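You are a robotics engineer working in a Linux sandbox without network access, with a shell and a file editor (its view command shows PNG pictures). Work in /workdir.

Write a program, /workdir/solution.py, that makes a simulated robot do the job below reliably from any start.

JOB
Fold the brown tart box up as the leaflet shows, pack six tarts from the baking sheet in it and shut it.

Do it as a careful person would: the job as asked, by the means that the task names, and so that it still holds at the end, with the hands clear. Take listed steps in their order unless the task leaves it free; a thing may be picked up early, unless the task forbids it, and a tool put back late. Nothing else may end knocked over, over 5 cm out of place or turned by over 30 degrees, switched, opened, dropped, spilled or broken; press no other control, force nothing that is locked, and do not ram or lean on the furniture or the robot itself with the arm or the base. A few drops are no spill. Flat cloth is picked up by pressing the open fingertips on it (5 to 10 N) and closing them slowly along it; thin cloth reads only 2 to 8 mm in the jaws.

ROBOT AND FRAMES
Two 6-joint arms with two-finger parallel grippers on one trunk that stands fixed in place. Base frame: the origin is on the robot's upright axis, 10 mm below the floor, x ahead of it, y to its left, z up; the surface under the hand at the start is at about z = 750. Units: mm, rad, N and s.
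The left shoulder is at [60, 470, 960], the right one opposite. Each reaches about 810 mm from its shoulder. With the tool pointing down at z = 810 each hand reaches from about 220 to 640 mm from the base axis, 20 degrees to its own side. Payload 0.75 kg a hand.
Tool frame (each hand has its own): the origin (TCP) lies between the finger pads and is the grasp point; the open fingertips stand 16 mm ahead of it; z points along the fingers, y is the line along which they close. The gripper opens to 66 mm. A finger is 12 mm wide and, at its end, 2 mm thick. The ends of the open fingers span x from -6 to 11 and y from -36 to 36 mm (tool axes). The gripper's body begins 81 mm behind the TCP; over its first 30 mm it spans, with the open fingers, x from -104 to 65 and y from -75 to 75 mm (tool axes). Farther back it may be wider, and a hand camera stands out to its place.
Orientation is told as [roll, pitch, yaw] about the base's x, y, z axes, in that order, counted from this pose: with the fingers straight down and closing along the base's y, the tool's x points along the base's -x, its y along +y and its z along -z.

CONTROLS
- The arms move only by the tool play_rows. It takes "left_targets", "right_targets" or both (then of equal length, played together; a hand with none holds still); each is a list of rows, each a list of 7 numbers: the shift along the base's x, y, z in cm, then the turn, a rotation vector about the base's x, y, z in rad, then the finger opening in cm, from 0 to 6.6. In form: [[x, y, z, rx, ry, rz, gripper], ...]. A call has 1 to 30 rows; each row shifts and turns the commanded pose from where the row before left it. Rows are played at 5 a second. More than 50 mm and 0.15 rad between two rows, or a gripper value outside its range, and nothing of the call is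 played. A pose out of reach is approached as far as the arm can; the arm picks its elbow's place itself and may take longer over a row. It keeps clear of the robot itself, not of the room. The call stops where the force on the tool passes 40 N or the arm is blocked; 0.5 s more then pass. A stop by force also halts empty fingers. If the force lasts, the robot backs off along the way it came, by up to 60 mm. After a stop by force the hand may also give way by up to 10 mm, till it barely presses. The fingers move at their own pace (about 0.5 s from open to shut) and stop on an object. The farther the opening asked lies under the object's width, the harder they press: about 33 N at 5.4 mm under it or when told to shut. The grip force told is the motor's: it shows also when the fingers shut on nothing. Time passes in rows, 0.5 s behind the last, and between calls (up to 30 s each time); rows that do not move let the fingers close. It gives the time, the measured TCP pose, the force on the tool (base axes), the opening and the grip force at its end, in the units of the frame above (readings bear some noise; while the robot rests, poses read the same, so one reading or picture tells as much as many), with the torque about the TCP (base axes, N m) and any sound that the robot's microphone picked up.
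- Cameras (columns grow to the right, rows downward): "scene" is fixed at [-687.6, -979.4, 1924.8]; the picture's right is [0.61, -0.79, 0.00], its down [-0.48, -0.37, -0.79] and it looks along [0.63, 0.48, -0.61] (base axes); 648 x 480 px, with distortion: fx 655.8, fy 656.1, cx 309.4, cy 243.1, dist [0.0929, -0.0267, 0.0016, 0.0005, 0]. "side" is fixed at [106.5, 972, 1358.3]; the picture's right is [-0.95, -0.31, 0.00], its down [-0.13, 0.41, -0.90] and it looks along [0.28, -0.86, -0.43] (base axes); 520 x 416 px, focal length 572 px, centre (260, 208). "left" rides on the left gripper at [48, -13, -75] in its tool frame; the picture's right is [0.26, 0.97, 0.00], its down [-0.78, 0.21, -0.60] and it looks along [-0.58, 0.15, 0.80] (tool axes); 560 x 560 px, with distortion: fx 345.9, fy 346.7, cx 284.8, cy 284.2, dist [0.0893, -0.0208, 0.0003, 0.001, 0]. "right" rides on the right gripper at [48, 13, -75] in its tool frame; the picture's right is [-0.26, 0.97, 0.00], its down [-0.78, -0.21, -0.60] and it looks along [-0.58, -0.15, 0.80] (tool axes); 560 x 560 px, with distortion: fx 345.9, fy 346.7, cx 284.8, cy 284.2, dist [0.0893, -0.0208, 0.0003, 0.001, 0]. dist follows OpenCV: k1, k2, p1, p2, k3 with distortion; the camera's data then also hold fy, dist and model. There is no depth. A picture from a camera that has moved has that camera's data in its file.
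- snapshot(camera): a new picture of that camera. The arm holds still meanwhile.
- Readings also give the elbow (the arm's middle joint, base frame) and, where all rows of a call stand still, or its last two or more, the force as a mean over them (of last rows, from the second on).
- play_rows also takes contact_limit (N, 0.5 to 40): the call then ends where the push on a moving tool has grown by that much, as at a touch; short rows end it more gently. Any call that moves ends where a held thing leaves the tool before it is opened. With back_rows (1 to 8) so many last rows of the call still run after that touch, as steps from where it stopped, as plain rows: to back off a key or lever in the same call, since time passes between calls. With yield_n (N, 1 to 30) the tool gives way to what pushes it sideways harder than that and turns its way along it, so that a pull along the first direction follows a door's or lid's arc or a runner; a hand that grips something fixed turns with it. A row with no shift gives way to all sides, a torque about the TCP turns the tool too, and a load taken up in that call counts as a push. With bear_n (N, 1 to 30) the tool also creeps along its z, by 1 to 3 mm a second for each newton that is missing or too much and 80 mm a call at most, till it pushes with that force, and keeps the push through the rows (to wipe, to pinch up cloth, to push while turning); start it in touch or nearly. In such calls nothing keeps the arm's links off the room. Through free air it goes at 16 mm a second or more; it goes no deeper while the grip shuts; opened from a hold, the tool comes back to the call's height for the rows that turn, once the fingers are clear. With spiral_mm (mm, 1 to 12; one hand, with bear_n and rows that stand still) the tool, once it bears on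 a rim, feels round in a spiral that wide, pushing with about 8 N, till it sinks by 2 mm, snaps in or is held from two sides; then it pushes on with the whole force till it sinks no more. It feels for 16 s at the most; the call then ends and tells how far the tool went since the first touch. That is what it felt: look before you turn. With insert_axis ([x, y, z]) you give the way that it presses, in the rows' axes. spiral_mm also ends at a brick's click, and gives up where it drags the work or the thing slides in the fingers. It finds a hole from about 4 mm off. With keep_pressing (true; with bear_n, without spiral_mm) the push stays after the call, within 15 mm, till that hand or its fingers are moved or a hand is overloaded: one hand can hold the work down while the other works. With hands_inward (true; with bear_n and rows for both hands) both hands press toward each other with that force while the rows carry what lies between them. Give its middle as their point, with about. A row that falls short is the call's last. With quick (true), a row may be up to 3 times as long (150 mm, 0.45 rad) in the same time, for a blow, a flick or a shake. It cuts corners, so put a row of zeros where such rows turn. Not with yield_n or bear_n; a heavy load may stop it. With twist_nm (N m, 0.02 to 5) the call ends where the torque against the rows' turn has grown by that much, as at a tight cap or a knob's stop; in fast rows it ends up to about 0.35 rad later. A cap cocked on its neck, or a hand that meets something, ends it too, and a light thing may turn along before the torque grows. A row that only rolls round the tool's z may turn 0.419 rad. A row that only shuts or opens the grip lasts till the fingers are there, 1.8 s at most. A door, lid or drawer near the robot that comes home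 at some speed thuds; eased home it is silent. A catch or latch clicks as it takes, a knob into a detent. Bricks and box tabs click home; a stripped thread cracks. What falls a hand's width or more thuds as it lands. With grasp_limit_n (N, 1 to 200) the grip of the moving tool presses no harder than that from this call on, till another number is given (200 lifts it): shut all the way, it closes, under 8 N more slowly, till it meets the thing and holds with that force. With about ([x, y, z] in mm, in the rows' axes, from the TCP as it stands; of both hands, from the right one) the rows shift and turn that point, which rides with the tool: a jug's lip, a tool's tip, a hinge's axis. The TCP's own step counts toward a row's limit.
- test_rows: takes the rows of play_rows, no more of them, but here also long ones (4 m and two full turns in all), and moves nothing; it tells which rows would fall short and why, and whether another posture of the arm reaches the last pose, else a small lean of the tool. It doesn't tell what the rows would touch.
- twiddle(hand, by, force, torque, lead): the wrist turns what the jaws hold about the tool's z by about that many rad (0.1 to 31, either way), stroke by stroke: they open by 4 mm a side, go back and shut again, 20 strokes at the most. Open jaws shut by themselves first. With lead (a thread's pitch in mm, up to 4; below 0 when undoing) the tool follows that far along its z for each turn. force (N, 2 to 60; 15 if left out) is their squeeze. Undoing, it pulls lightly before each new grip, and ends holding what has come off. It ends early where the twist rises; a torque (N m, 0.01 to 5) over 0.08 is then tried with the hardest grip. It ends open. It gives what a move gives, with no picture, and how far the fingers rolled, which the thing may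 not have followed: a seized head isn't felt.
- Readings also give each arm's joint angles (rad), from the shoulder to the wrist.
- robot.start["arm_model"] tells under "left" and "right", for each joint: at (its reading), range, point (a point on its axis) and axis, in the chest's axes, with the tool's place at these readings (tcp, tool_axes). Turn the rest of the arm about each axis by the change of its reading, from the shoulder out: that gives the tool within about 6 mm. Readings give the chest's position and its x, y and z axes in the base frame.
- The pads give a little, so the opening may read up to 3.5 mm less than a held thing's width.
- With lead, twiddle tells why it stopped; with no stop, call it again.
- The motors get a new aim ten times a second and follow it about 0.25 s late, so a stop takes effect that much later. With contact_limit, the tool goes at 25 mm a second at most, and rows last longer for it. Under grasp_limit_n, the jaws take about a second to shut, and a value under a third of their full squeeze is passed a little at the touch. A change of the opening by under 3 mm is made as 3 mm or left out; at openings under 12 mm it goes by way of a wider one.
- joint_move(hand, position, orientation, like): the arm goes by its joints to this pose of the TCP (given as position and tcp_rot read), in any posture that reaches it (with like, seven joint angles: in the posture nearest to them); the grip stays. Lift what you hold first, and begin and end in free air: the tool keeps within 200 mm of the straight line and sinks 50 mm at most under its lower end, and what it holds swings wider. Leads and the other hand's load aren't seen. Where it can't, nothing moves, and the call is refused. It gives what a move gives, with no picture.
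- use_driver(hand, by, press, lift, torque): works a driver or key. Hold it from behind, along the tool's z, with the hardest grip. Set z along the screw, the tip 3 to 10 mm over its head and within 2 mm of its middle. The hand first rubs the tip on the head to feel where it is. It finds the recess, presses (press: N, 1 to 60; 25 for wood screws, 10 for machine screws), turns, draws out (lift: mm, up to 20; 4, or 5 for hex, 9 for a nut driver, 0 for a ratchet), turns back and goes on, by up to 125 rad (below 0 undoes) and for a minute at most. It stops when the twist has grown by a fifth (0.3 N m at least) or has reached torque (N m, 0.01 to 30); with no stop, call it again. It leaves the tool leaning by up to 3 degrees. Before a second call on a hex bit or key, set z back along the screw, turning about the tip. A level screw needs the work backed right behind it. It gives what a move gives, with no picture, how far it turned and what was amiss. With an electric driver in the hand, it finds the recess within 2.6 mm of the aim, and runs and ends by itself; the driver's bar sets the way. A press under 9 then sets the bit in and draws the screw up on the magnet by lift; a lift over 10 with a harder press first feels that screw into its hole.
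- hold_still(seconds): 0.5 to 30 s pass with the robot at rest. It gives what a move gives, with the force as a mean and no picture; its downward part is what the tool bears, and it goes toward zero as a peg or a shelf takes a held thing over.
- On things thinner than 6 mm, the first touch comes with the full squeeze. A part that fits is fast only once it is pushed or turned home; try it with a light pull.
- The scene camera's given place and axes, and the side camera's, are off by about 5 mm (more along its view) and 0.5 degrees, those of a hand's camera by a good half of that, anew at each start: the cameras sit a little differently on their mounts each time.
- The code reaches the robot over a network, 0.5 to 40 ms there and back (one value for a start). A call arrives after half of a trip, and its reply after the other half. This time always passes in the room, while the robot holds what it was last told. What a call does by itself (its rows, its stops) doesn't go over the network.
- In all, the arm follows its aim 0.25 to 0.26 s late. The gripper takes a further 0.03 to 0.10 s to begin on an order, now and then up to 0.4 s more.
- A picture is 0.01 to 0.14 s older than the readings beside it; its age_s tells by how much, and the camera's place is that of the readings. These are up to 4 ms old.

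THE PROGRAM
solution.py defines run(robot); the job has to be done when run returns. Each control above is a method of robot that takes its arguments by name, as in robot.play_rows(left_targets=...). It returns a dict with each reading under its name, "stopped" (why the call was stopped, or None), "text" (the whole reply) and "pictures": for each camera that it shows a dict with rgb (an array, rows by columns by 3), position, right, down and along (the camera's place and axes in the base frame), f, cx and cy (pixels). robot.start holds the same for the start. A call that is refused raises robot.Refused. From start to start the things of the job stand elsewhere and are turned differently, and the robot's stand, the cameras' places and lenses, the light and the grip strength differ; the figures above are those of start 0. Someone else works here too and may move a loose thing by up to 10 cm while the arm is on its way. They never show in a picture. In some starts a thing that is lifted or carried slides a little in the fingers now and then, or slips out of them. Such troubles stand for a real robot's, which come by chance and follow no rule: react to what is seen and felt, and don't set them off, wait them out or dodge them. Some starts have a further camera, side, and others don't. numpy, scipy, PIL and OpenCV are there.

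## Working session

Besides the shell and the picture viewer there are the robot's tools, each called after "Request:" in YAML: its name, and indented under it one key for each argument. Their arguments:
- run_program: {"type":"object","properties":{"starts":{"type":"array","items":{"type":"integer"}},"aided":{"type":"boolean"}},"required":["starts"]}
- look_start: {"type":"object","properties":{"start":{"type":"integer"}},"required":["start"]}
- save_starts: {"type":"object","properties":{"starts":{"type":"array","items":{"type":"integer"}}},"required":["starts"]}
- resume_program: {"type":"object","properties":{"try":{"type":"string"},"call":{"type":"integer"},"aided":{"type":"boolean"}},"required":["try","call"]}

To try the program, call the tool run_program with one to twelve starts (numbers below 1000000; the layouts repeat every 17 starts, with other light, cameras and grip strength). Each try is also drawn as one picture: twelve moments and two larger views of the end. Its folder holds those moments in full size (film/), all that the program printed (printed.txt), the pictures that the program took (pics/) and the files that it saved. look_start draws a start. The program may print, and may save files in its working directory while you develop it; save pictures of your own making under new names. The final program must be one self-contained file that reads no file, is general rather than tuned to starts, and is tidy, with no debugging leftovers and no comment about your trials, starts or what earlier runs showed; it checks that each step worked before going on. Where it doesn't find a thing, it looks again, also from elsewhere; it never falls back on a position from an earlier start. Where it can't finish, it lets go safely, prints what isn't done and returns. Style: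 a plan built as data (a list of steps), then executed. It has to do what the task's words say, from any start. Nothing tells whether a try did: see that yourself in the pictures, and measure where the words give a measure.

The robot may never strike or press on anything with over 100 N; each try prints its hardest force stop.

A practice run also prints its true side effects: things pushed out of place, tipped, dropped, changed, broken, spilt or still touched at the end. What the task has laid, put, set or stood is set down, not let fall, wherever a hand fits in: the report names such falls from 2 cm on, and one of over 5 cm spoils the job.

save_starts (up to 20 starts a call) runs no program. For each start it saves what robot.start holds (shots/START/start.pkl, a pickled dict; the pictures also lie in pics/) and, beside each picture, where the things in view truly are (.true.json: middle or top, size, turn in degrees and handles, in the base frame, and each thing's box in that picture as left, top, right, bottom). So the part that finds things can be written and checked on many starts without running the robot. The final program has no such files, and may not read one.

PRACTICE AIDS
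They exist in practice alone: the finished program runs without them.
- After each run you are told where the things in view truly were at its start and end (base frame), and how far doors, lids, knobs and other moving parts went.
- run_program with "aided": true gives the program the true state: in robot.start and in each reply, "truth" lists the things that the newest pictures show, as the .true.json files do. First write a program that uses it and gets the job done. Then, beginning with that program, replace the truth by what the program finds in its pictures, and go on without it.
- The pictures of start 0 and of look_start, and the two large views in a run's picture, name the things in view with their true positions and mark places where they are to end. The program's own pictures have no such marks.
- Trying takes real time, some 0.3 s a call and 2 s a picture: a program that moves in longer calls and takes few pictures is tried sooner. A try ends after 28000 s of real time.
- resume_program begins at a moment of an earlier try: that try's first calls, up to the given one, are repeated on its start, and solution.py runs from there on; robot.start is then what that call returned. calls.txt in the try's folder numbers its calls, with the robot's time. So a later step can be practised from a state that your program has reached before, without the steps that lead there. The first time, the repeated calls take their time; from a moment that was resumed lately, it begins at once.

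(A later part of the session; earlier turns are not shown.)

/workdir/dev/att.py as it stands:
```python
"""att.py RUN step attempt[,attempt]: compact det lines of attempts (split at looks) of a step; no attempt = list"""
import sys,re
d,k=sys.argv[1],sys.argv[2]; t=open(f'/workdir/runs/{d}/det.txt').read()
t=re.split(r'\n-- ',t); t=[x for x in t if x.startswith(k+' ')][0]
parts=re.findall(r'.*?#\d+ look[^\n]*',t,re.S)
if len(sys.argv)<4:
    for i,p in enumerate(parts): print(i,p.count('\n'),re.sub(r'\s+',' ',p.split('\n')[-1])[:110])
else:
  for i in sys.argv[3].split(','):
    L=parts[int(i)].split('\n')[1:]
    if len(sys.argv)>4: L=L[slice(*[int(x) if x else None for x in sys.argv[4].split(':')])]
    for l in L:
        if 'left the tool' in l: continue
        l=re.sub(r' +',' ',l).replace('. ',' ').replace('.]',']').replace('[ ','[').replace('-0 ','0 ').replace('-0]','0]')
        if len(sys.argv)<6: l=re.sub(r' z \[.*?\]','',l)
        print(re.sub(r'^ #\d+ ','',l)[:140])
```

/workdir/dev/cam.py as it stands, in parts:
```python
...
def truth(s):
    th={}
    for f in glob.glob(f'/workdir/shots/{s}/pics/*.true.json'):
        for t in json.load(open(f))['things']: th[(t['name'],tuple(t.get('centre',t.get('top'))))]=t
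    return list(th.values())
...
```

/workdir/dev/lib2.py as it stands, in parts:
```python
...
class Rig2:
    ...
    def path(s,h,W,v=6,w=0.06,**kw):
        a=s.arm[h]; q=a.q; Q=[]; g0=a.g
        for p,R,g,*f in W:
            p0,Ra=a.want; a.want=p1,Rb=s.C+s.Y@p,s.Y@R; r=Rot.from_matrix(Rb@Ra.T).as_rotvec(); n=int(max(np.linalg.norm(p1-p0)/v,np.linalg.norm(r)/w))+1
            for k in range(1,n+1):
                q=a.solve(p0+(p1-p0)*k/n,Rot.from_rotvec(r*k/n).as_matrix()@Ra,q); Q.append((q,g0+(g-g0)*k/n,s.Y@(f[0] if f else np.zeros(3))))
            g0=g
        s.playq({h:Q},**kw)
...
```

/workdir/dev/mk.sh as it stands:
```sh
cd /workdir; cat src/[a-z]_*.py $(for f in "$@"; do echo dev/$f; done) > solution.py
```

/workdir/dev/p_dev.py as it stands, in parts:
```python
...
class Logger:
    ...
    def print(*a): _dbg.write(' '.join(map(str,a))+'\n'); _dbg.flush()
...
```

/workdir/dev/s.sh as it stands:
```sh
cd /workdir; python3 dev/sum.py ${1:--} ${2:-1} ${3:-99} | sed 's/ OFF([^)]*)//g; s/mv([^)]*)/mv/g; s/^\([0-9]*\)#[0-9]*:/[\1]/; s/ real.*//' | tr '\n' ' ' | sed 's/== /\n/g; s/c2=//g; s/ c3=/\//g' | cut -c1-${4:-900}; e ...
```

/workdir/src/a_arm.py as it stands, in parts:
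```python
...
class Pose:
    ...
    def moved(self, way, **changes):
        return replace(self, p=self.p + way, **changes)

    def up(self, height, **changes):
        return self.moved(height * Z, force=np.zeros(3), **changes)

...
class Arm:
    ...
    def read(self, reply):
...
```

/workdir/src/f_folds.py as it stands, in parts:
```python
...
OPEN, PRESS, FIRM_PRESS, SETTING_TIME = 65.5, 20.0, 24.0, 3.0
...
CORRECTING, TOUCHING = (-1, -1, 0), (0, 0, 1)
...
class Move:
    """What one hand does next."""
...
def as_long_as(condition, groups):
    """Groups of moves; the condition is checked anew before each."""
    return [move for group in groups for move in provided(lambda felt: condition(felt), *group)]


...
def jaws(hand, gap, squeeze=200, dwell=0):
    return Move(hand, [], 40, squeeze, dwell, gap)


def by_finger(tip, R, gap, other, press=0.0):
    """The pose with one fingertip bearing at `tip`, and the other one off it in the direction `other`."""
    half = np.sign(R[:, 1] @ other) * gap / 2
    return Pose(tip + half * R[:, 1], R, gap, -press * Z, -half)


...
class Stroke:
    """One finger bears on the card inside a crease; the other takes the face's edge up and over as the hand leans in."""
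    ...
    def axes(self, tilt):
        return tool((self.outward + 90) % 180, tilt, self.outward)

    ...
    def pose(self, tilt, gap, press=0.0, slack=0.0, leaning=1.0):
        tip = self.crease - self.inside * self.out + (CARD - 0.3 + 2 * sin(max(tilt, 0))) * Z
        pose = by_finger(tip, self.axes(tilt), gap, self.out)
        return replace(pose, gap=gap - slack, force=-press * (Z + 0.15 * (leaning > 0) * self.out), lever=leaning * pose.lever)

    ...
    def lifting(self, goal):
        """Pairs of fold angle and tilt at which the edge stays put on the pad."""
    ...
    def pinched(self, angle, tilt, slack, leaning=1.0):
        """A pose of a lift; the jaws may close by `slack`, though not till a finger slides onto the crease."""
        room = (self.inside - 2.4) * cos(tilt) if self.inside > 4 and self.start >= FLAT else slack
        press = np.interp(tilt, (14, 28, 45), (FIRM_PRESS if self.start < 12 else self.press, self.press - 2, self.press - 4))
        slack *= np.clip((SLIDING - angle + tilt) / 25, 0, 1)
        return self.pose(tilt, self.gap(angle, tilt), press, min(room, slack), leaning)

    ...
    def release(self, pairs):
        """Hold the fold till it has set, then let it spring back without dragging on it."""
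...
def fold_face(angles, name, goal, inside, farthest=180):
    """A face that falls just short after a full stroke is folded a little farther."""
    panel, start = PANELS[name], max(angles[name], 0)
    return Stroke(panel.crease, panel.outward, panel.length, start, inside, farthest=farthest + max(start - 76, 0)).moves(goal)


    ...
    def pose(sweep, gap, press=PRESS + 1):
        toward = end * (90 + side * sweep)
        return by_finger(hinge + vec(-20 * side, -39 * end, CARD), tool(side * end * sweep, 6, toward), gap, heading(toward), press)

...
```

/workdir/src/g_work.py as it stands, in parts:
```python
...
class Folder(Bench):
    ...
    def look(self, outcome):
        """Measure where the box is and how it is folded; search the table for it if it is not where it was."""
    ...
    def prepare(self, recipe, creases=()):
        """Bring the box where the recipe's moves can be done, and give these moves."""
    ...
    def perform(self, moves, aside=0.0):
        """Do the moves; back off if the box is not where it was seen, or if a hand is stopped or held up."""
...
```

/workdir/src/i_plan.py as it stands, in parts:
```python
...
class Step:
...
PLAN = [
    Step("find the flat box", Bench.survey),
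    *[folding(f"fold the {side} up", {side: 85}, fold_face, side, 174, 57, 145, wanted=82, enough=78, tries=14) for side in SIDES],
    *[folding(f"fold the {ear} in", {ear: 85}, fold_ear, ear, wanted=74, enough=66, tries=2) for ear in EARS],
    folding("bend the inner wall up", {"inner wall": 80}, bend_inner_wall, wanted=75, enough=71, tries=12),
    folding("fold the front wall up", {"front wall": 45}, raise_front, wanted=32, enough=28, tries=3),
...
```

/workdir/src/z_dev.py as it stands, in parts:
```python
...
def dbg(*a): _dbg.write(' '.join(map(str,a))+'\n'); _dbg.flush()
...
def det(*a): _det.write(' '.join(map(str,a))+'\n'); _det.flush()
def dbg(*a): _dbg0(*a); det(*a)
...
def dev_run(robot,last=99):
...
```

```bash
cd /workdir; rm -rf /tmp/src_082; cp -r src /tmp/src_082; sh dev/s.sh 082 1 99 1400 | sed -E 's/-?[0-9]+\((-?[0-9]+)\)/\1/g; s/ (FFE|NFE|FBE|NBE)=[0-9]+//g; s/(FS|NS|FW|NW|flap|c1|c3)=//g; s/heard: //g; s/  +/ /g'
```

```text
082_start19 [1] 7; 10; 31; 80; [2] mv 0; 5; 22; 43; 85; [3] mv FFE=-1; #391!44N BACK; [4] mv NFE=-10;; [5] mv FBE=-1; #465!43N BACK; [6] mv NBE=-9;; [7]/4;/19;/46;/83; [8] 17; 34; [9] 85; [10] mv 67; 81; [11] mv 29 2/83 0; #857 click, click 90 80/99 0; [12] [13] mv 0 0; 2 0; 12 0; 52 0; 100 0; [14] mv 0; #1052!40N BACK 0; 7; 34; 86; 101; [15] 9; 19; 54; [16] mv;; [17] mv 54 100; 100; [18] c4=28 90; [19] mv 54; T0 T1 T2 T3 T4 T5 T6 [20] c4=88 lid=93 86 100; end #1656 t=2701 
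082_start23 [1] 3; 10; 34; mv 34; 83; [2] mv 0; 4; mv 4; 21; 40; mv 40; 82; [3] mv FFE=-4;; [4] mv NFE=-1; #515!40N BACK 74 FBE=-4 62/386;; [5]; [6] mv NBE=-1;; [7] mv/0;/5;/19;/40; mv/39;/83; [8] 16; 32; [9] mv 82; 82; [10] mv 74; 84; [11] 46 1/80; 46 1/80; mv 45 1/80; #1022 click, click 90 80/99; [12] [13] mv 0; 5; 14; 47; 99; [14] mv 0; 0; 0; 0; 1; 22; 86; 100; [15] 10; 38; mv 38; 58; [16] mv;; [17]; [18] c4=25; [19] mv ; T0 T1 T2 T2 T4 T5 T6 [20] c4=88 lid=94 86; end #1906 t=3049 
082_start24 [1] 6; 27; 80; 90; [2] mv 0; 4; 21; 45; 80 0; mv 80; 92 NBE=-34; [3] mv FFE=-20 NBE=-34; NBE=-34; [4] mv NFE=-34; 81 NBE=-7 34/538;; [5]; [6] mv NBE=-17;; [7]/9;/25;/83; [8] mv 0; 16; 34; [9] mv 90; 90; [10] 89; [11] mv 30 2/84; #861 click, click 90 81/98; [12] [13] mv 0; 8; 35; 93; [14] mv 0; 1; 14; 45; 96; [15] 11; 39; 57; [16] mv;; [17]; [18] c4=24; [19] mv ; T0 T1 T2 T3 T4 T5 T6 [20] c4=88 lid=95 85; end #1559 t=2585 
082_start27 [1] mv 0; 7; 11; 33; mv 33; 77; 86; [2] mv 0; 4; 22; 43; mv 43; 78; 86; [3] mv FFE=-12;; [4] #558!40N BACK 85 31/422;;; [5] #614!41N BACK; [6]; [7] mv/0;/4;/19;/40;/85; [8] 15; 34; [9] 87; [10] 86; [11] #925 click, click 90 81/98; [12] [13] mv 0; 11; 37; 93; [14] mv 0; 9; #1135!40N BACK 31; 87; 101; [15] 7; 35; 57; [16]; [17]; [18] mv c4=0; c4=28; [19] mv ; T0 T1 T2 T3 T4 T5 T6 [20] c4=88 lid=95 85; end #1599 t=2665 
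082_start28 [1] 7; 27; 55; 84; [2] mv 0; 4; 19; 40; 86; [3] mv FFE=-9;; [4]; [5]; [6]; [7]/0;/6;/15;/36;/82; [8] 16; 33; 48; [9] 87; [10] 85; [11] mv 46 1/78; #861 click, click 90 80/99; [12] [13] mv 0; 10; 41; 96; [14] mv 0; 0; 0; 0; 0; 0; 1; 0; 0; 0; 0; 0; 0; 0; FAILED the fold does not hold end #1533 t=2339 
082_start29 [1] mv 0; 4; 21; 43; 78; 88; [2] mv 0; 4; 12; 32; mv 32; 74; 87; [3] mv FFE=-19;; [4]; [5]; [6]; [7]/4;/18;/40;/81; [8] 15; 31; 47; [9] 87; [10] 88; [11] mv 46 1/77; #941 click, click 90 81/98; [12] [13] mv 0; 9; 35; 94; [14] 0; 0; 0; 0; 0; 0; 0; 0; 0; 0; 0; 0; 0; FAILED the fold does not hold end #1484 t=2330 
082_start30 [1] mv 0; 8; 8; 27; 27; 54; 54; 81; 90 FBE=-28; 90 FBE=-28; [2] mv FBE=-28 0; FBE=-28 7; 29; 56; mv 55; 85; [3]; [4]; [5]; [6]; [7] mv/-0;/6;/6;/6;/21;/43;/85; [8] 7; 25; 42; [9] 86; [10] 90; [11] mv 40 2/83; #989 click, click 90 80/99; [12] [13] mv 0; 12; 42; 91; [14] mv 0; #1140!42N BACK 0; 0; 11; 43; 93; [15] 0; 0; 0; 10; 33; 54; [16]; [17]; [18] mv c4=-0; c4=28; [19] mv ; T0 T1 TART:the tart cannot be carried on') T1 T2 T3 T4 T5 T6 [20] c4=88 lid=93 87; end #1801 t=3041 
082_start32 [1] 1; 2; 10; mv 10; 32; 78; 89 FBE=-24; [2] mv FBE=-24 0; FBE=-24 4; FBE=-24 9; FBE=-24 32; FBE=-24 80; 91; [3] mv FFE=-24;; [4] 79 44/544;; [5]; [6] mv NBE=-27;; [7]/0;/3;/2;/17;/32;/75;/86; [8] 16; 32; [9] 88; [10]/87 89; [11] 44 1/86; mv 44 1/86; #1079 click, click 90 80/99; [12] [13] mv 0; 12; 42; 95; [14] mv 0; 12; 42; 93; [15] 0; 5; 12; 39; 55; [16]; [17]; [18] mv c4=-0; c4=27; [19] mv ; T0 T1 T2 T3 T4 T5 T6 [20] c4=88 lid=94 86; end #1825 t=2877 
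082_start33 [1] mv 0; 19; 40; 78; 87; [2] mv 0; 3; 14; 35; 83; [3]; [4] 73 74 21/431;; [5]; [6] mv NBE=-6;; [7]/2;/2;/2;/17;/36;/84; [8] 16; 31; [9] 83; [10] 88; [11] mv 24 1/84; 48 1/84; #942 click, click 90 79/100; [12] [13] mv 0; 12; 42; 93; [14] mv 0; 13; #1156!40N BACK 28; 92; [15] 7; 32; 57; [16]; [17]; [18] mv c4=-0; c4=25; [19] mv ; ; mv ; ; stay(-6) mv ; T0 T1 T2 T2 T3 T4 T5 [20] mv c4=25 lid=-1 57; c4=88 lid=95 85; end #1672 t=2750 
082_start34 [1] 7; 28; 56; 84; [2] mv 0; 6; #275!40N BACK 22; 45; 83; 90; [3]; [4]; [5]; [6]; [7]/7;/21;/44;/85; [8] #587!40N BACK 6; 22; mv 18; 34; [9] 91; [10] 84; [11] mv 31 1/85; #733 click, click 90 81/98; [12] [13] mv 0; 8; 32; 91; [14] mv 0; 1; 16; 54; 98; [15] 4; 18; 44; 57; [16] mv;; [17]; [18] c4=27; [19] mv ; mv ; T0 T1 T2 T3 T4 T5 T6 [20] mv c4=26 lid=-1 57; c4=88 lid=94 86; end #1518 t=2565 
082_start35 [1] 5; 22; 44; 82; [2] mv -0; 8; 30; 58; 89 NFE=-28; [3] mv FFE=-1 NFE=-28; NFE=-28; [4] mv NFE=-28;; [5]; [6] mv NBE=-22;; [7]/2;/17;/38; mv/38;/85; [8] #723!40N BACK 8; 26; mv 26; 38; [9] 90; [10] mv 73; 82; [11] mv 38 1/80; #881 click, click 90 79/100; [12] [13] mv 0; 12; 40; 93; [14] mv 1; #1037!40N BACK 1; 11; 44; 93; [15] 26; 53; [16] mv;; [17]; [18] mv c4=-0; c4=25; [19] mv ; T0 T1 T2 T2 T3 T4 T5 [20] c4=88 lid=93 87 92; end #1553 t=2497 
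082_start43 [1] mv 0; 8; 25; 55; mv 55; 77; mv 78; 86; [2] mv 0; 5; 20; 48; 81; 90 0; [3] mv FFE=-12;; [4]; [5]; [6]; [7] mv/0;/0;/4;/18;/42;/84; [8] 15; 30; [9] mv 90; 90; [10] 86; [11] 38 1/84; mv 38 1/84; #904 click, click 90 80/99; [12] [13] mv 0; 7; 25; 86; [14] mv 1; 10; 36; 87; 101; [15] 0; 2; 14; 42; 58; [16] mv;; [17]; [18] mv c4=-0; c4=27; [19] mv ; mv ; mv ; T0 T1 T2 T3 T4 T5 T6 [20] mv c4=26 lid=-1 58; c4=88 lid=95 85 88; end #1774 t=2915 
```

```bash
cd /workdir && python3 dev/att.py 082_start29 14 | cut -c1-70; python3 dev/att.py 082_start29 14 0 0:40 z;  python3 dev/att.py 082_start28 14 | cut -c1-70 | head -8; python3 dev/att.py 082_start28 14 1 0:40 z
```

```text
0 30 #1104 look [424. -30.] -4 587/626 off [4. 1.] -0 c2=90(81) c3=90(
1 31 #1143 look [424. -30.] -5 579/618 off [4. 1.] -1 c2=90(81) c3=90(
2 31 #1182 look [425. -30.] -5 584/622 off [5. 1.] -1 c2=90(81) c3=90(
3 36 #1226 look [425. -30.] -5 585/622 off [4. 1.] -1 c2=90(81) c3=90(
4 33 #1267 look [427. -30.] -4 590/623 off [4. 1.] -0 c2=90(81) c3=90(
5 17 #1292 look [435. -34.] -3 590/618 off [4. 1.] -0 c2=90(81) c3=90(
6 17 #1317 look [441. -39.] -2 595/622 off [4. 1.] -0 c2=90(81) c3=90(
7 26 #1351 look [440. -43.] -2 594/617 off [4. 0.] -0 c2=90(81) c3=90(
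8 18 #1377 look [446. -47.] -1 572/609 off [4. 1.] -0 c2=90(81) c3=90(
9 18 #1403 look [452. -56.] -1 601/622 off [4. 0.] 0 c2=90(81) c3=90(9
10 19 #1430 look [457. -61.] -1 608/631 off [5. 0.] 0 c2=90(81) c3=90(
11 19 #1457 look [461. -66.] 0 603/626 off [5. 1.] -0 c2=90(81) c3=90(
12 19 #1484 look [465. -72.] 0 612/632 off [5. 0.] -0 c2=90(81) c3=90(
r0 [-115 -222 80] e [1 2 2] z [77 83.5] F [6 6 -3] g 66/66 0 
 glance [0.3 -2.9] -0.1 221/237 off [5 -2] -0
r1 [-116 -223 23] e [0 1 2] z [19.6 25.7] F [0 2 4] g 66/66 0 
r2 [-116 -223 12] e [0 1 1] z [9.2 15.2] F [0 1 4] g 66/66 0 O [0.2 -1 0 ]
r3 [-116 -225 3] e [-1 0 -1] z [0.1 6.2] F [0 1 7] g 66/66 0 O [0.2 -1 -0.6]
r4 [-116 -225 2] e [0 0 2] z [-0.1 5 ] F [-10 -8 26] g 66/66 0 
r5 [-116 -225 2] e [0 0 2] z [-0.1 5 ] F [-8 -6 28] g 66/66 0 
r6 [-116 -224 2] e [0 0 2] z [-0.1 4.4] F [-9 -9 29] g 66/66 1 
r7 [-116 -225 1] e [-1 0 1] z [-0.1 3.7] F [-6 -4 21] g 66/66 1 
r8 [-116 -225 1] e [-1 0 0] z [-0.1 2.9] F [-6 -6 24] g 66/66 1 
r9 [-115 -224 1] e [0 1 0] z [0.1 2.8] F [-5 -4 25] g 65/66 0 
r10 [-115 -224 1] e [0 1 0] z [0.8 2.9] F [-6 -5 23] g 65/66 0 
r17 [-114 -224 1] e [2 1 0] z [1 2.9] F [-6 -5 20] g 61/48 15 
r18 [-114 -224 3] e [0 1 0] z [2.7 4.5] F [-9 -3 25] g 60/48 16 NW=5
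r19 [-113 -224 4] e [0 1 0] z [2.8 5.7] F [-10 -6 25] g 60/48 16 NW=7
r20 [-113 -224 4] e [0 1 0] z [2.9 7.2] F [-8 -5 24] g 60/48 15 NW=9
r21 [-113 -224 5] e [0 1 0] z [3 7.8] F [-11 -5 25] g 60/48 15 
r22 [-113 -224 5] e [0 1 0] z [3 8.2] F [-11 -6 26] g 60/48 16 NW=10
r23 [-113 -224 5] e [0 1 0] z [2.8 8.3] F [-10 -6 26] g 60/48 17 
r24 [-113 -224 5] e [0 1 0] z [2.8 8.7] F [-11 -5 26] g 60/48 16 NW=11
r25 [-113 -224 5] e [0 1 0] z [2.9 9 ] F [-11 -3 25] g 60/48 16 
r26 [-113 -224 6] e [0 1 0] z [2.9 9.5] F [-12 -4 25] g 60/48 15 NW=12
r27 [-113 -224 6] e [0 1 -1] z [2.9 9.6] F [-11 -4 25] g 60/48 15 
r28 [-113 -224 6] e [0 1 0] z [3 10.2] F [-11 -4 26] g 60/48 16 
r29 [-113 -224 6] e [0 1 0] z [3 10.4] F [-11 -4 25] g 60/48 16 
r30 [-113 -224 6] e [0 1 -1] z [2.8 10.5] F [-11 -5 25] g 60/48 16 NW=13
r31 [-108 -225 6] e [5 0 -1] z [3 9.4] F [-4 -1 21] g 48/48 0 NW=0
r65 [-106 -225 24] e [0 0 -1] z [4 46.1] F [2 4 11] g 63/64 0 FW=93
r66 [-116 -223 79] e [0 2 1] z [79.1 79.3] F [6 5 -2] g 66/66 0 
#1104 look [424 -30] -4 587/626 off [4 1] 0 c2=90(81) c3=90(98) NW=1(0)
0 9 #1002 look [470. -94.] -7 589/619 off [ 1. -3.] -1 c2=90(80) c3=90
1 36 #1046 look [470. -94.] -7 573/619 off [ 0. -3.] -1 c2=90(80) c3=9
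2 34 #1088 look [470. -94.] -7 576/617 off [ 1. -3.] -1 c2=90(80) c3=9
3 32 #1128 look [472. -93.] -7 585/615 off [-0. -3.] -1 c2=90(80) c3=9
4 33 #1169 look [473. -93.] -7 571/621 off [-0. -3.] 0 c2=90(80) c3=90
5 36 #1213 look [475. -92.] -7 593/628 off [ 0. -3.] -0 c2=90(80) c3=9
6 21 #1242 look [479. -92.] -7 585/622 off [ 0. -3.] -0 c2=90(80) c3=9
7 35 #1285 look [482. -91.] -7 508/571 off [-0. -3.] -0 c2=90(80) c3=9
r0 [-118 -223 77] e [-2 1 -1] z [73.5 80.1] F [6 5 -2] g 66/66 0 
 glance [0.2 -3.4] -0.1 193/243 off [1 -6] -1
r1 [-117 -224 20] e [-1 0 -1] z [16.2 23.2] F [2 1 3] g 66/66 0 
r2 [-117 -224 9] e [-1 0 -2] z [5.3 12.2] F [1 2 3] g 66/66 0 O [1.1 0.2 0 ]
r3 [-118 -225 3] e [-3 -1 0] z [-0.2 6.5] F [-4 -3 20] g 66/66 0 O [1.1 0.2 -0.5]
r4 [-117 -225 2] e [-3 -1 2] z [-0.4 5.5] F [-7 -4 35] g 66/66 0 
r5 [-117 -225 2] e [-3 -1 2] z [-0.3 5.1] F [-4 -1 31] g 66/66 0 
r6 [-117 -225 2] e [-3 -1 2] z [-0.4 4.7] F [-5 -3 31] g 66/66 0 
r7 [-118 -225 2] e [-3 -2 1] z [-0.3 4.3] F [-4 -1 26] g 66/66 0 
r8 [-118 -225 1] e [-3 -1 1] z [-0.1 3.8] F [-3 -3 25] g 66/66 0 
r9 [-117 -225 1] e [-3 -1 0] z [-0.2 3.1] F [-4 -1 27] g 66/66 0 
r10 [-118 -225 1] e [-3 -1 0] z [-0.1 3 ] F [-6 -3 22] g 66/66 0 
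r11 [-118 -225 1] e [-3 -1 0] z [0.9 3 ] F [-5 -1 22] g 66/66 0 
r17 [-115 -225 1] e [-1 -2 0] z [0.9 2.8] F [-3 -3 23] g 59/48 16 NW=1
r18 [-115 -225 2] e [-3 -1 0] z [2.3 2.9] F [-6 -3 26] g 59/48 16 NW=2
r19 [-115 -225 3] e [-2 -1 0] z [3.3 4.1] F [-6 -3 25] g 59/48 16 NW=4
r20 [-115 -225 4] e [-3 -2 0] z [3 5.4] F [-6 -3 27] g 59/48 16 NW=6
r21 [-115 -225 4] e [-3 -2 0] z [2.8 5.7] F [-7 -2 26] g 59/48 16 NW=7
r22 [-115 -225 4] e [-3 -2 0] z [3.1 6.1] F [-7 -3 26] g 59/48 16 
r23 [-115 -225 4] e [-2 -1 0] z [3 6.6] F [-7 -4 27] g 59/48 16 NW=8
r24 [-115 -225 5] e [-2 -1 0] z [3 7.2] F [-5 -3 24] g 59/48 16 NW=9
r25 [-115 -225 5] e [-3 -1 0] z [2.9 7.2] F [-6 -2 25] g 59/48 16 
r26 [-115 -225 5] e [-3 -2 -1] z [2.9 7.3] F [-5 -2 22] g 59/48 16 
r27 [-115 -225 5] e [-2 -1 -1] z [2.9 7.7] F [-6 -2 26] g 59/48 15 NW=10
r28 [-115 -225 5] e [-3 -1 0] z [3.1 8.4] F [-7 -2 25] g 58/48 15 
r29 [-115 -225 6] e [-3 -1 0] z [3.1 8.9] F [-6 -3 26] g 58/48 16 NW=11
r30 [-115 -225 6] e [-3 -1 0] z [3.1 9.1] F [-7 -3 26] g 58/48 15 
r31 [-115 -225 6] e [-3 -1 0] z [3.1 9.4] F [-8 -2 26] g 58/48 15 
r32 [-115 -225 6] e [-3 -1 -1] z [3 9.4] F [-7 -3 26] g 58/48 15 NW=12
r33 [-115 -225 6] e [-3 -2 -1] z [3.1 9.9] F [-6 -2 24] g 58/48 15 
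r34 [-115 -225 6] e [-3 -2 -1] z [3 10.4] F [-7 -1 23] g 58/48 15 NW=13
r35 [-115 -226 6] e [-3 -2 -1] z [3 10.6] F [-7 -2 26] g 58/48 15 
r36 [-112 -225 6] e [0 -2 -1] z [3 9.5] F [-1 0 19] g 49/48 0 NW=0 box=(469,-92,-6)
r66 [-109 -225 24] e [-4 -1 -1] z [4.1 44.6] F [-2 -1 14] g 60/63 0 
r67 [-117 -224 75] e [-2 -1 -2] z [75 75.5] F [6 4 -2] g 66/66 0 box=(470,-91,-6)
#1046 look [470 -94] -7 573/619 off [0 -3] -1 c2=90(80) c3=90(99) NW=2(0)
```

```bash
cd /workdir && cat > dev/pick.py <<'EOF'
import re,glob,sys
for d in sorted(glob.glob(f'/workdir/runs/{sys.argv[1]}_start*')):
    t=open(d+'/det.txt').read(); o=[]
    for x in re.split(r'\n-- ',t):
        name=re.match(r'\d+ fold the (far|near)? ?(side|wing|flap)',x)
        if not name: continue
        ab={'flap':'flap'}.get(name[2]) or (name[1][0]+name[2][0]).upper()
        if ab not in sys.argv[2].split(','): continue
        last=0; k=0
        for p in re.findall(r'.*?#\d+ look[^\n]*',x,re.S):
            R=re.findall(r' e \[ *(\S+).*? z \[ *(\S+) +(\S+) *\] F \[ *(\S+) +(\S+) +(\S+) *\] g (\d+)/48 (\d+)([^\n]*)',p)
            if R and last<1 and k<int(sys.argv[3]):
                k+=1; A=[int(a) for r in R for a in re.findall(ab+r'=(\d+)',r[8])]; r=R[max(len(R)-2,0)]
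                o.append(f"{ab}:z{float(R[0][1]):.1f} g{R[0][6]}/{r[7]} Fx{float(r[3]):.0f} z{float(r[5]):.0f} >{max(A,default=0)}")
            m=re.search(ab+r'=-?\d+\((-?\d+)\)',p.split('\n')[-1]); last=int(m[1]) if m else last
    print(d[-2:],' | '.join(o))
EOF
python3 dev/pick.py 082 NW 5; echo; python3 dev/pick.py 082 FW,NS,FS 1
```

```text
19 NW:z0.5 g62/18 Fx-13 z27 >24
23 NW:z0.3 g62/16 Fx-13 z24 >13 | NW:z0.1 g60/16 Fx-13 z26 >16 | NW:z-1.1 g51/6 Fx-5 z23 >0 | NW:z0.3 g57/15 Fx-14 z27 >15
24 NW:z0.3 g62/14 Fx-12 z25 >16
27 NW:z0.1 g62/16 Fx-14 z26 >27
28 NW:z0.9 g59/15 Fx-7 z26 >13 | NW:z0.3 g59/2 Fx0 z22 >12 | NW:z0.5 g61/14 Fx-6 z27 >12 | NW:z0.5 g55/13 Fx-3 z26 >10 | NW:z0.1 g58/14 Fx-7 z30 >13
29 NW:z1.0 g61/16 Fx-11 z25 >13 | NW:z1.1 g60/15 Fx-11 z25 >13 | NW:z1.3 g62/16 Fx-11 z27 >14 | NW:z1.3 g57/16 Fx-9 z25 >14 | NW:z1.0 g60/16 Fx-13 z25 >14
30 NW:z1.5 g63/16 Fx-10 z27 >11 | NW:z0.8 g65/12 Fx-13 z23 >29
32 NW:z-0.0 g62/15 Fx-11 z28 >32
33 NW:z0.4 g64/12 Fx-14 z22 >33
34 NW:z0.8 g62/16 Fx-13 z26 >17
35 
43 

19 FS:z-0.1 g63/15 Fx11 z24 >23 | NS:z0.9 g61/16 Fx-12 z24 >22 | FW:z0.7 g63/17 Fx10 z26 >17
23 FS:z1.3 g61/15 Fx11 z26 >18 | NS:z0.6 g61/14 Fx-10 z24 >20 | FW:z0.5 g60/14 Fx14 z25 >20
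24 FS:z0.0 g62/18 Fx14 z24 >21 | NS:z1.3 g62/14 Fx-13 z27 >19 | FW:z-0.0 g61/17 Fx13 z22 >25
27 FS:z0.1 g60/15 Fx16 z23 >23 | NS:z0.3 g61/16 Fx-12 z24 >20 | FW:z0.4 g59/16 Fx15 z23 >28
28 FS:z-0.1 g60/15 Fx13 z22 >24 | NS:z0.8 g60/13 Fx-11 z25 >20 | FW:z-0.2 g62/16 Fx6 z25 >29
29 FS:z0.4 g63/17 Fx16 z25 >18 | NS:z0.6 g62/16 Fx-14 z25 >20 | FW:z1.0 g62/15 Fx17 z23 >26
30 FS:z0.5 g58/16 Fx16 z22 >24 | NS:z0.4 g63/15 Fx-11 z25 >24 | FW:z0.4 g60/15 Fx15 z22 >30
32 FS:z0.5 g57/13 Fx12 z24 >16 | NS:z0.7 g61/13 Fx-11 z26 >20 | FW:z0.1 g61/14 Fx14 z21 >31
33 FS:z-0.0 g57/8 Fx10 z18 >41 | NS:z0.5 g63/16 Fx-10 z27 >19 | FW:z-0.1 g62/15 Fx11 z23 >29
34 FS:z0.6 g61/16 Fx14 z23 >23 | NS:z1.2 g60/16 Fx-12 z25 >21 | FW:z0.7 g62/16 Fx15 z24 >26
35 FS:z0.3 g58/11 Fx13 z22 >21 | NS:z0.9 g61/14 Fx-12 z24 >25 | FW:z-0.3 g61/15 Fx15 z21 >29
43 FS:z0.0 g59/16 Fx15 z24 >24 | NS:z0.5 g63/17 Fx-12 z25 >21 | FW:z0.8 g56/17 Fx16 z24 >22
```

```bash
cd /workdir && grep -n "^-- 14" runs/082_start2[89]/dbg.txt && cat > dev/r8.py <<'EOF'

V={}
def on_table2(felt):
    lower, upper = np.sort(np.array(felt.fingertips)[..., 2]).T
    return upper[-1] - lower[-1] > (V.get('hi',3.2) if lower[-1] > lower.min() + V.get('rise',0.4) else V.get('lo',1.6))
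def picking(self, goal):
        span = self.length + (0 if self.overhang else 3.5)
        opening = min(V.get('stance',self.stance) + span, OPEN); sq=V.get('sq',18); P=V.get('press',FIRM_PRESS)
        self.inside, self.crease, lean = opening - span, self.crease - min(self.overhang, 2) * self.out, OPEN / opening
        down = by_finger(self.crease + span * self.out, self.axes(-5.5 * lean), opening, -self.out, 7)
        wide, pairs, shut = down.moved(1.5 * self.overhang * self.out), self.lifting(goal), opening - 17
        leaning = [self.pose((0.5 * k - 4) * lean, opening, FIRM_PRESS, leaning=min(1, 0.45 + 0.15 * k)) for k in range(11)]
        lift = [replace(self.pinched(angle, np.interp(angle, *zip(*pairs)), 9), gap=shut)
                for angle in np.r_[7:12:2, 12:22:0.5, 22:34, 34:pairs[-1][0]:3]]
        lift=[replace(p,force=p.force*P/FIRM_PRESS-V.get('push',0)*self.out) for p in lift]
        return [Move("right", [wide.up(75)], glance={}), Move("right", [wide.up(18)], 10),
                Move("right", [wide.up(9), down.up(8)], 3, heed=CORRECTING),
                Move("right", [down.up(4), down.up(0), down], 3, heed=TOUCHING),
                *[Move("right", [self.pose(-4.5 * lean, opening, press, leaning=0.3)], 4) for press in (17, FIRM_PRESS - 2)],
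                *as_long_as(on_table2, [[Move("right", [pose], 15, 11)] for pose in leaning]), jaws("right", shut, V.get('sq0',sq), 0.5),
                *as_long_as(lambda felt: felt.gap > shut + 3, [[Move("right", [pose], 15, sq)] for pose in lift]),
                *self.release(pairs)]
Stroke.picking=picking
def experiment(m):
    for name,goal,st,variants in (("near wing",168,48,VARIANTS),("flap",100,26,FLAP_VARIANTS)):
        for v in variants:
            V.clear(); V.update(v); dbg('VARIANT',name,v)
            m.perform(m.prepare(lambda a:fold_face({**a,name:0},name,goal,st),{})); m.look({name:20})
            if m.robot.truth[name]['now']>1: break
PLAN[14:]=[Step(PLAN[14].name,experiment)]
WORKER=Packer
def run(robot): dev_run(robot)
EOF
cat > dev/v8.py <<'EOF'
VARIANTS=[{},{'sq':12},{'sq':26},{'push':6},{'stance':5}]
FLAP_VARIANTS=[{'sq':12},{},{'sq':26}]
EOF
cat > dev/x8.py <<'EOF'
import re,glob,sys
for d in sorted(glob.glob('/workdir/runs/*'))[-int(sys.argv[1]):]:
  for p in open(d+'/det.txt').read().split('VARIANT ')[1:]:
    ab='NW' if p.startswith('near') else 'flap'
    R=[r for r in re.findall(r' r(\d+) .*? e \[ *(\S+).*? z \[ *(\S+) +(\S+) *\] F \[ *(\S+) +(\S+) +(\S+) *\] g (\d+)/(\d+) (\d+)([^\n]*)',p) if 17<=int(r[0])<62]
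    A=[int(a) for r in R for a in re.findall(ab+r'=(\d+)',r[10])]; r=R[max(len(R)-3,0)] if R else None
    print(d[14:],p.split('\n')[0],*([f"z{float(R[0][2]):.1f} g{R[0][7]}..{r[7]}/{r[9]} F{r[4]}{r[5]} {r[6]}"] if R else []),'max',max(A,default=0),re.findall(ab+r'=-?\d+\((-?\d+)\)',p)[-1:],'STOP'*('40 N' in p))
EOF
sh dev/mk.sh v8.py r8.py
```

```text
runs/082_start28/dbg.txt:86:-- 14 fold the near wing up #987 t=1553
runs/082_start29/dbg.txt:94:-- 14 fold the near wing up #1066 t=1692
```

Request:
resume_program:
  try: "082_start28"
  call: 987
  aided: true

```text
start 28: the program ran to its end; ended at 1824 s after 213 calls; force stops 0; side effects: none; picture: runs/083_start28/film.png
truly, at the start (base frame, mm): brown tart box middle [341.0, -203.0, 746.0], turned 167.0 degrees; tart middle [506.0, 239.0, 759.0], turned 75.0 degrees; brown tart box inside top [341.0, -205.0, 748.0], turned 167.0 degrees; tart middle [477.0, 158.0, 759.0], turned 1.0 degrees; tart middle [406.0, 184.0, 759.0], turned -36.0 degrees; tart middle [435.0, 265.0, 759.0], turned 38.0 degrees; tart middle [449.0, 78.0, 759.0], turned -73.0 degrees; tart middle [377.0, 103.0, 759.0], turned -110.0 degrees; brown tart box front wall middle [366.0, -99.0, 746.0], turned to -0.0 degrees (shut 90.0, open 0.0); brown tart box wall top middle [372.0, -70.0, 746.0], turned to -0.0 degrees (shut 90.0, open 0.0); brown tart box inner wall middle [379.0, -43.0, 746.0], turned to -0.0 degrees (shut 90.0, open 0.0); brown tart box right front ear middle [237.0, -68.0, 746.0], turned to -0.0 degrees (shut 90.0, open 0.0); brown tart box right side middle [213.0, -173.0, 746.0], turned to 0.0 degrees (shut 90.0, open 0.0); brown tart box left front ear middle [494.0, -128.0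, 746.0], turned to -0.0 degrees (shut 90.0, open 0.0); baking sheet middle [442.0, 171.0, 750.0], turned -20.0 degrees; brown tart box left side middle [470.0, -233.0, 746.0], turned to 0.0 degrees (shut 90.0, open 0.0)
truly, at the end (base frame, mm): brown tart box middle [474.0, -91.0, 746.0], turned 174.0 degrees; tart middle [506.0, 239.0, 759.0], turned 75.0 degrees; brown tart box inside top [474.0, -93.0, 748.0], turned 174.0 degrees; tart middle [477.0, 158.0, 759.0], turned 1.0 degrees; tart middle [406.0, 184.0, 759.0], turned -36.0 degrees; tart middle [435.0, 265.0, 759.0], turned 38.0 degrees; tart middle [449.0, 78.0, 759.0], turned -73.0 degrees; tart middle [377.0, 103.0, 759.0], turned -110.0 degrees; brown tart box right side middle [369.0, -79.0, 772.0], turned to 90.1 degrees (shut 90.0, open 0.0); brown tart box right back ear middle [387.0, -164.0, 772.0], turned to 81.7 degrees (shut 90.0, open 0.0); brown tart box right front ear middle [407.0, -5.0, 772.0], turned to 89.6 degrees (shut 90.0, open 0.0); brown tart box wall top middle [483.0, -13.0, 798.0], turned to 80.1 degrees (shut 90.0, open 0.0); brown tart box inner wall middle [483.0, -17.0, 773.0], turned to 98.9 degrees (shut 90.0, open 0.0); brown tart box front wall middle [484.0, -10.0, 772.0], turned to 89.5 degrees (shut 90.0, open 0.0); brown tart box back wall middle [462.0, -198.0, 746.0], turned to -0.0 degrees (shut 90.0, open 0.0); brown tart box right lid wing middle [330.0, -289.0, 748.0], turned to 6.9 degrees (shut 90.0, open 0.0)
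truly, parts that move: brown tart box front wall turns from 90 (shut) to 0 (open) degrees: -0 at the start, -1.3 to 90.6 on the way, 89.5 at the end; brown tart box wall top turns from 90 (shut) to 0 (open) degrees: -0 at the start, -3.1 to 80.3 on the way, 80.1 at the end; brown tart box inner wall turns from 90 (shut) to 0 (open) degrees: -0 at the start, -0 to 142.8 on the way, 98.9 at the end; brown tart box right front ear turns from 90 (shut) to 0 (open) degrees: -0 at the start, -27.9 to 150.1 on the way, 89.6 at the end; brown tart box right side turns from 90 (shut) to 0 (open) degrees: 0 at the start, 0 to 146.9 on the way, 90.1 at the end; brown tart box left front ear turns from 90 (shut) to 0 (open) degrees: -0 at the start, -23.4 to 137.7 on the way, 89.6 at the end; brown tart box left side turns from 90 (shut) to 0 (open) degrees: 0 at the start, 0 to 144.6 on the way, 89.8 at the end; brown tart box back wall turns from 90 (shut) to 0 (open) degrees: -0 at the start, -0.1 to 0.4 on the way, -0 at the end
```

```bash
cd /workdir; python3 dev/x8.py 1
```

```text
083_start28 near wing {} z0.8 g60..58/18 F-10.-1. 29. max 23 ['7'] 
083_start28 flap {'sq': 12} z-0.1 g61..60/11 F-2.-8. 27. max 14 ['0'] 
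083_start28 flap {} z0.1 g64..63/18 F-4.-8. 27. max 13 ['0'] 
083_start28 flap {'sq': 26} z0.4 g57..55/13 F-4.-10. 25. max 23 ['7'] 
```

```bash
cd /workdir && cat > dev/v8.py <<'EOF'
_n=max(int(d[:3]) for d in os.listdir('/workdir/runs') if os.path.exists(f'/workdir/runs/{d}/film.png'))
_v=[{'sq':26},{'push':7},{'stance':5},{'sq':200,'push':4}][(_n-83)%4]
VARIANTS=FLAP_VARIANTS=[_v]*3
EOF
sh dev/mk.sh v8.py r8.py
```

```text
(no output)
```

Request:
resume_program:
  try: "082_start28"
  call: 987
  aided: true

```text
start 28: the program ran to its end; ended at 1716 s after 125 calls; force stops 0; side effects: none; picture: runs/084_start28/film.png
truly, at the start (base frame, mm): brown tart box middle [341.0, -203.0, 746.0], turned 167.0 degrees; tart middle [506.0, 239.0, 759.0], turned 75.0 degrees; brown tart box inside top [341.0, -205.0, 748.0], turned 167.0 degrees; tart middle [477.0, 158.0, 759.0], turned 1.0 degrees; tart middle [406.0, 184.0, 759.0], turned -36.0 degrees; tart middle [435.0, 265.0, 759.0], turned 38.0 degrees; tart middle [449.0, 78.0, 759.0], turned -73.0 degrees; tart middle [377.0, 103.0, 759.0], turned -110.0 degrees; brown tart box front wall middle [366.0, -99.0, 746.0], turned to -0.0 degrees (shut 90.0, open 0.0); brown tart box wall top middle [372.0, -70.0, 746.0], turned to -0.0 degrees (shut 90.0, open 0.0); brown tart box inner wall middle [379.0, -43.0, 746.0], turned to -0.0 degrees (shut 90.0, open 0.0); brown tart box right front ear middle [237.0, -68.0, 746.0], turned to -0.0 degrees (shut 90.0, open 0.0); brown tart box right side middle [213.0, -173.0, 746.0], turned to 0.0 degrees (shut 90.0, open 0.0); brown tart box left front ear middle [494.0, -128.0, 746.0], turned to -0.0 degrees (shut 90.0, open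 0.0); baking sheet middle [442.0, 171.0, 750.0], turned -20.0 degrees; brown tart box left side middle [470.0, -233.0, 746.0], turned to 0.0 degrees (shut 90.0, open 0.0)
truly, at the end (base frame, mm): brown tart box middle [477.0, -89.0, 746.0], turned 174.0 degrees; tart middle [506.0, 239.0, 759.0], turned 75.0 degrees; brown tart box inside top [477.0, -91.0, 748.0], turned 174.0 degrees; tart middle [477.0, 158.0, 759.0], turned 1.0 degrees; tart middle [406.0, 184.0, 759.0], turned -36.0 degrees; tart middle [435.0, 265.0, 759.0], turned 38.0 degrees; tart middle [449.0, 78.0, 759.0], turned -73.0 degrees; tart middle [377.0, 103.0, 759.0], turned -110.0 degrees; brown tart box right side middle [372.0, -77.0, 772.0], turned to 90.0 degrees (shut 90.0, open 0.0); brown tart box right back ear middle [391.0, -162.0, 772.0], turned to 81.7 degrees (shut 90.0, open 0.0); brown tart box right front ear middle [410.0, -3.0, 772.0], turned to 89.6 degrees (shut 90.0, open 0.0); brown tart box wall top middle [486.0, -11.0, 798.0], turned to 80.2 degrees (shut 90.0, open 0.0); brown tart box inner wall middle [486.0, -15.0, 773.0], turned to 98.9 degrees (shut 90.0, open 0.0); brown tart box front wall middle [487.0, -8.0, 772.0], turned to 89.5 degrees (shut 90.0, open 0.0); brown tart box back wall middle [465.0, -196.0, 746.0], turned to -0.0 degrees (shut 90.0, open 0.0); brown tart box right lid wing middle [333.0, -287.0, 748.0], turned to 6.6 degrees (shut 90.0, open 0.0)
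truly, parts that move: brown tart box front wall turns from 90 (shut) to 0 (open) degrees: -0 at the start, -0 to 89.5 on the way, 89.5 at the end; brown tart box wall top turns from 90 (shut) to 0 (open) degrees: -0 at the start, -0 to 80.2 on the way, 80.2 at the end; brown tart box inner wall turns from 90 (shut) to 0 (open) degrees: -0 at the start, -0 to 98.9 on the way, 98.9 at the end; brown tart box right front ear turns from 90 (shut) to 0 (open) degrees: -0 at the start, -0 to 89.6 on the way, 89.6 at the end; brown tart box right side turns from 90 (shut) to 0 (open) degrees: 0 at the start, 0 to 90.1 on the way, 90 at the end; brown tart box left front ear turns from 90 (shut) to 0 (open) degrees: -0 at the start, -0 to 89.6 on the way, 89.6 at the end; brown tart box left side turns from 90 (shut) to 0 (open) degrees: 0 at the start, 0 to 89.8 on the way, 89.8 at the end; brown tart box left lid wing turns from 90 (shut) to 0 (open) degrees: 96.1 at the start, 96 to 96.1 on the way, 96 at the end
```

Request:
resume_program:
  try: "082_start28"
  call: 987
  aided: true

```text
start 28: the program ran to its end; ended at 1777 s after 160 calls; force stops 0; side effects: none; picture: runs/085_start28/film.png
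truly, at the start (base frame, mm): brown tart box middle [341.0, -203.0, 746.0], turned 167.0 degrees; tart middle [506.0, 239.0, 759.0], turned 75.0 degrees; brown tart box inside top [341.0, -205.0, 748.0], turned 167.0 degrees; tart middle [477.0, 158.0, 759.0], turned 1.0 degrees; tart middle [406.0, 184.0, 759.0], turned -36.0 degrees; tart middle [435.0, 265.0, 759.0], turned 38.0 degrees; tart middle [449.0, 78.0, 759.0], turned -73.0 degrees; tart middle [377.0, 103.0, 759.0], turned -110.0 degrees; brown tart box front wall middle [366.0, -99.0, 746.0], turned to -0.0 degrees (shut 90.0, open 0.0); brown tart box wall top middle [372.0, -70.0, 746.0], turned to -0.0 degrees (shut 90.0, open 0.0); brown tart box inner wall middle [379.0, -43.0, 746.0], turned to -0.0 degrees (shut 90.0, open 0.0); brown tart box right front ear middle [237.0, -68.0, 746.0], turned to -0.0 degrees (shut 90.0, open 0.0); brown tart box right side middle [213.0, -173.0, 746.0], turned to 0.0 degrees (shut 90.0, open 0.0); brown tart box left front ear middle [494.0, -128.0, 746.0], turned to -0.0 degrees (shut 90.0, open 0.0); baking sheet middle [442.0, 171.0, 750.0], turned -20.0 degrees; brown tart box left side middle [470.0, -233.0, 746.0], turned to 0.0 degrees (shut 90.0, open 0.0)
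truly, at the end (base frame, mm): brown tart box middle [486.0, -62.0, 746.0], turned 173.0 degrees; tart middle [506.0, 239.0, 759.0], turned 75.0 degrees; brown tart box inside top [486.0, -63.0, 748.0], turned 173.0 degrees; tart middle [477.0, 158.0, 759.0], turned 1.0 degrees; tart middle [406.0, 184.0, 759.0], turned -36.0 degrees; tart middle [435.0, 265.0, 759.0], turned 38.0 degrees; tart middle [449.0, 78.0, 759.0], turned -73.0 degrees; tart middle [377.0, 103.0, 759.0], turned -110.0 degrees; brown tart box right side middle [380.0, -49.0, 772.0], turned to 90.2 degrees (shut 90.0, open 0.0); brown tart box right back ear middle [399.0, -134.0, 772.0], turned to 81.7 degrees (shut 90.0, open 0.0); brown tart box right front ear middle [418.0, 25.0, 772.0], turned to 89.6 degrees (shut 90.0, open 0.0); brown tart box wall top middle [495.0, 16.0, 798.0], turned to 80.2 degrees (shut 90.0, open 0.0); brown tart box inner wall middle [494.0, 13.0, 773.0], turned to 98.9 degrees (shut 90.0, open 0.0); brown tart box back wall middle [473.0, -168.0, 746.0], turned to -0.0 degrees (shut 90.0, open 0.0); brown tart box front wall middle [495.0, 20.0, 772.0], turned to 89.5 degrees (shut 90.0, open 0.0); brown tart box right lid wing middle [340.0, -259.0, 746.0], turned to 0.6 degrees (shut 90.0, open 0.0)
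truly, parts that move: brown tart box front wall turns from 90 (shut) to 0 (open) degrees: -0 at the start, -0 to 89.5 on the way, 89.5 at the end; brown tart box wall top turns from 90 (shut) to 0 (open) degrees: -0 at the start, -0 to 80.2 on the way, 80.2 at the end; brown tart box inner wall turns from 90 (shut) to 0 (open) degrees: -0 at the start, -0 to 98.9 on the way, 98.9 at the end; brown tart box right front ear turns from 90 (shut) to 0 (open) degrees: -0 at the start, -0 to 89.6 on the way, 89.6 at the end; brown tart box right side turns from 90 (shut) to 0 (open) degrees: 0 at the start, 0 to 90.2 on the way, 90.2 at the end; brown tart box left front ear turns from 90 (shut) to 0 (open) degrees: -0 at the start, -0 to 89.6 on the way, 89.6 at the end; brown tart box left side turns from 90 (shut) to 0 (open) degrees: 0 at the start, 0 to 89.8 on the way, 89.8 at the end; brown tart box left lid wing turns from 90 (shut) to 0 (open) degrees: 96.1 at the start, 96 to 96.1 on the way, 96 at the end
```

Request:
resume_program:
  try: "082_start28"
  call: 987
  aided: true

```text
start 28: the program ran to its end; ended at 1724 s after 131 calls; force stops 0; side effects: none; picture: runs/086_start28/film.png
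truly, at the start (base frame, mm): brown tart box middle [341.0, -203.0, 746.0], turned 167.0 degrees; tart middle [506.0, 239.0, 759.0], turned 75.0 degrees; brown tart box inside top [341.0, -205.0, 748.0], turned 167.0 degrees; tart middle [477.0, 158.0, 759.0], turned 1.0 degrees; tart middle [406.0, 184.0, 759.0], turned -36.0 degrees; tart middle [435.0, 265.0, 759.0], turned 38.0 degrees; tart middle [449.0, 78.0, 759.0], turned -73.0 degrees; tart middle [377.0, 103.0, 759.0], turned -110.0 degrees; brown tart box front wall middle [366.0, -99.0, 746.0], turned to -0.0 degrees (shut 90.0, open 0.0); brown tart box wall top middle [372.0, -70.0, 746.0], turned to -0.0 degrees (shut 90.0, open 0.0); brown tart box inner wall middle [379.0, -43.0, 746.0], turned to -0.0 degrees (shut 90.0, open 0.0); brown tart box right front ear middle [237.0, -68.0, 746.0], turned to -0.0 degrees (shut 90.0, open 0.0); brown tart box right side middle [213.0, -173.0, 746.0], turned to 0.0 degrees (shut 90.0, open 0.0); brown tart box left front ear middle [494.0, -128.0, 746.0], turned to -0.0 degrees (shut 90.0, open 0.0); baking sheet middle [442.0, 171.0, 750.0], turned -20.0 degrees; brown tart box left side middle [470.0, -233.0, 746.0], turned to 0.0 degrees (shut 90.0, open 0.0)
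truly, at the end (base frame, mm): brown tart box middle [476.0, -90.0, 746.0], turned 174.0 degrees; tart middle [506.0, 239.0, 759.0], turned 75.0 degrees; brown tart box inside top [476.0, -92.0, 748.0], turned 174.0 degrees; tart middle [477.0, 158.0, 759.0], turned 1.0 degrees; tart middle [406.0, 184.0, 759.0], turned -36.0 degrees; tart middle [435.0, 265.0, 759.0], turned 38.0 degrees; tart middle [449.0, 78.0, 759.0], turned -73.0 degrees; tart middle [377.0, 103.0, 759.0], turned -110.0 degrees; brown tart box right side middle [371.0, -79.0, 772.0], turned to 91.5 degrees (shut 90.0, open 0.0); brown tart box right back ear middle [390.0, -164.0, 771.0], turned to 81.7 degrees (shut 90.0, open 0.0); brown tart box right front ear middle [408.0, -4.0, 771.0], turned to 89.6 degrees (shut 90.0, open 0.0); brown tart box wall top middle [484.0, -12.0, 798.0], turned to 80.0 degrees (shut 90.0, open 0.0); brown tart box inner wall middle [484.0, -16.0, 773.0], turned to 99.0 degrees (shut 90.0, open 0.0); brown tart box front wall middle [485.0, -9.0, 772.0], turned to 89.5 degrees (shut 90.0, open 0.0); brown tart box back wall middle [465.0, -197.0, 746.0], turned to 0.0 degrees (shut 90.0, open 0.0); brown tart box right lid wing middle [333.0, -289.0, 752.0], turned to 17.5 degrees (shut 90.0, open 0.0)
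truly, parts that move: brown tart box front wall turns from 90 (shut) to 0 (open) degrees: -0 at the start, -0 to 89.5 on the way, 89.5 at the end; brown tart box wall top turns from 90 (shut) to 0 (open) degrees: -0 at the start, -0 to 80.2 on the way, 80 at the end; brown tart box inner wall turns from 90 (shut) to 0 (open) degrees: -0 at the start, -0 to 99 on the way, 99 at the end; brown tart box right front ear turns from 90 (shut) to 0 (open) degrees: -0 at the start, -0 to 89.6 on the way, 89.6 at the end; brown tart box right side turns from 90 (shut) to 0 (open) degrees: 0 at the start, 0 to 91.5 on the way, 91.5 at the end; brown tart box left front ear turns from 90 (shut) to 0 (open) degrees: -0 at the start, -0 to 89.6 on the way, 89.6 at the end; brown tart box left side turns from 90 (shut) to 0 (open) degrees: 0 at the start, 0 to 89.8 on the way, 89.8 at the end; brown tart box left lid wing turns from 90 (shut) to 0 (open) degrees: 96.1 at the start, 96 to 96.1 on the way, 96 at the end
```

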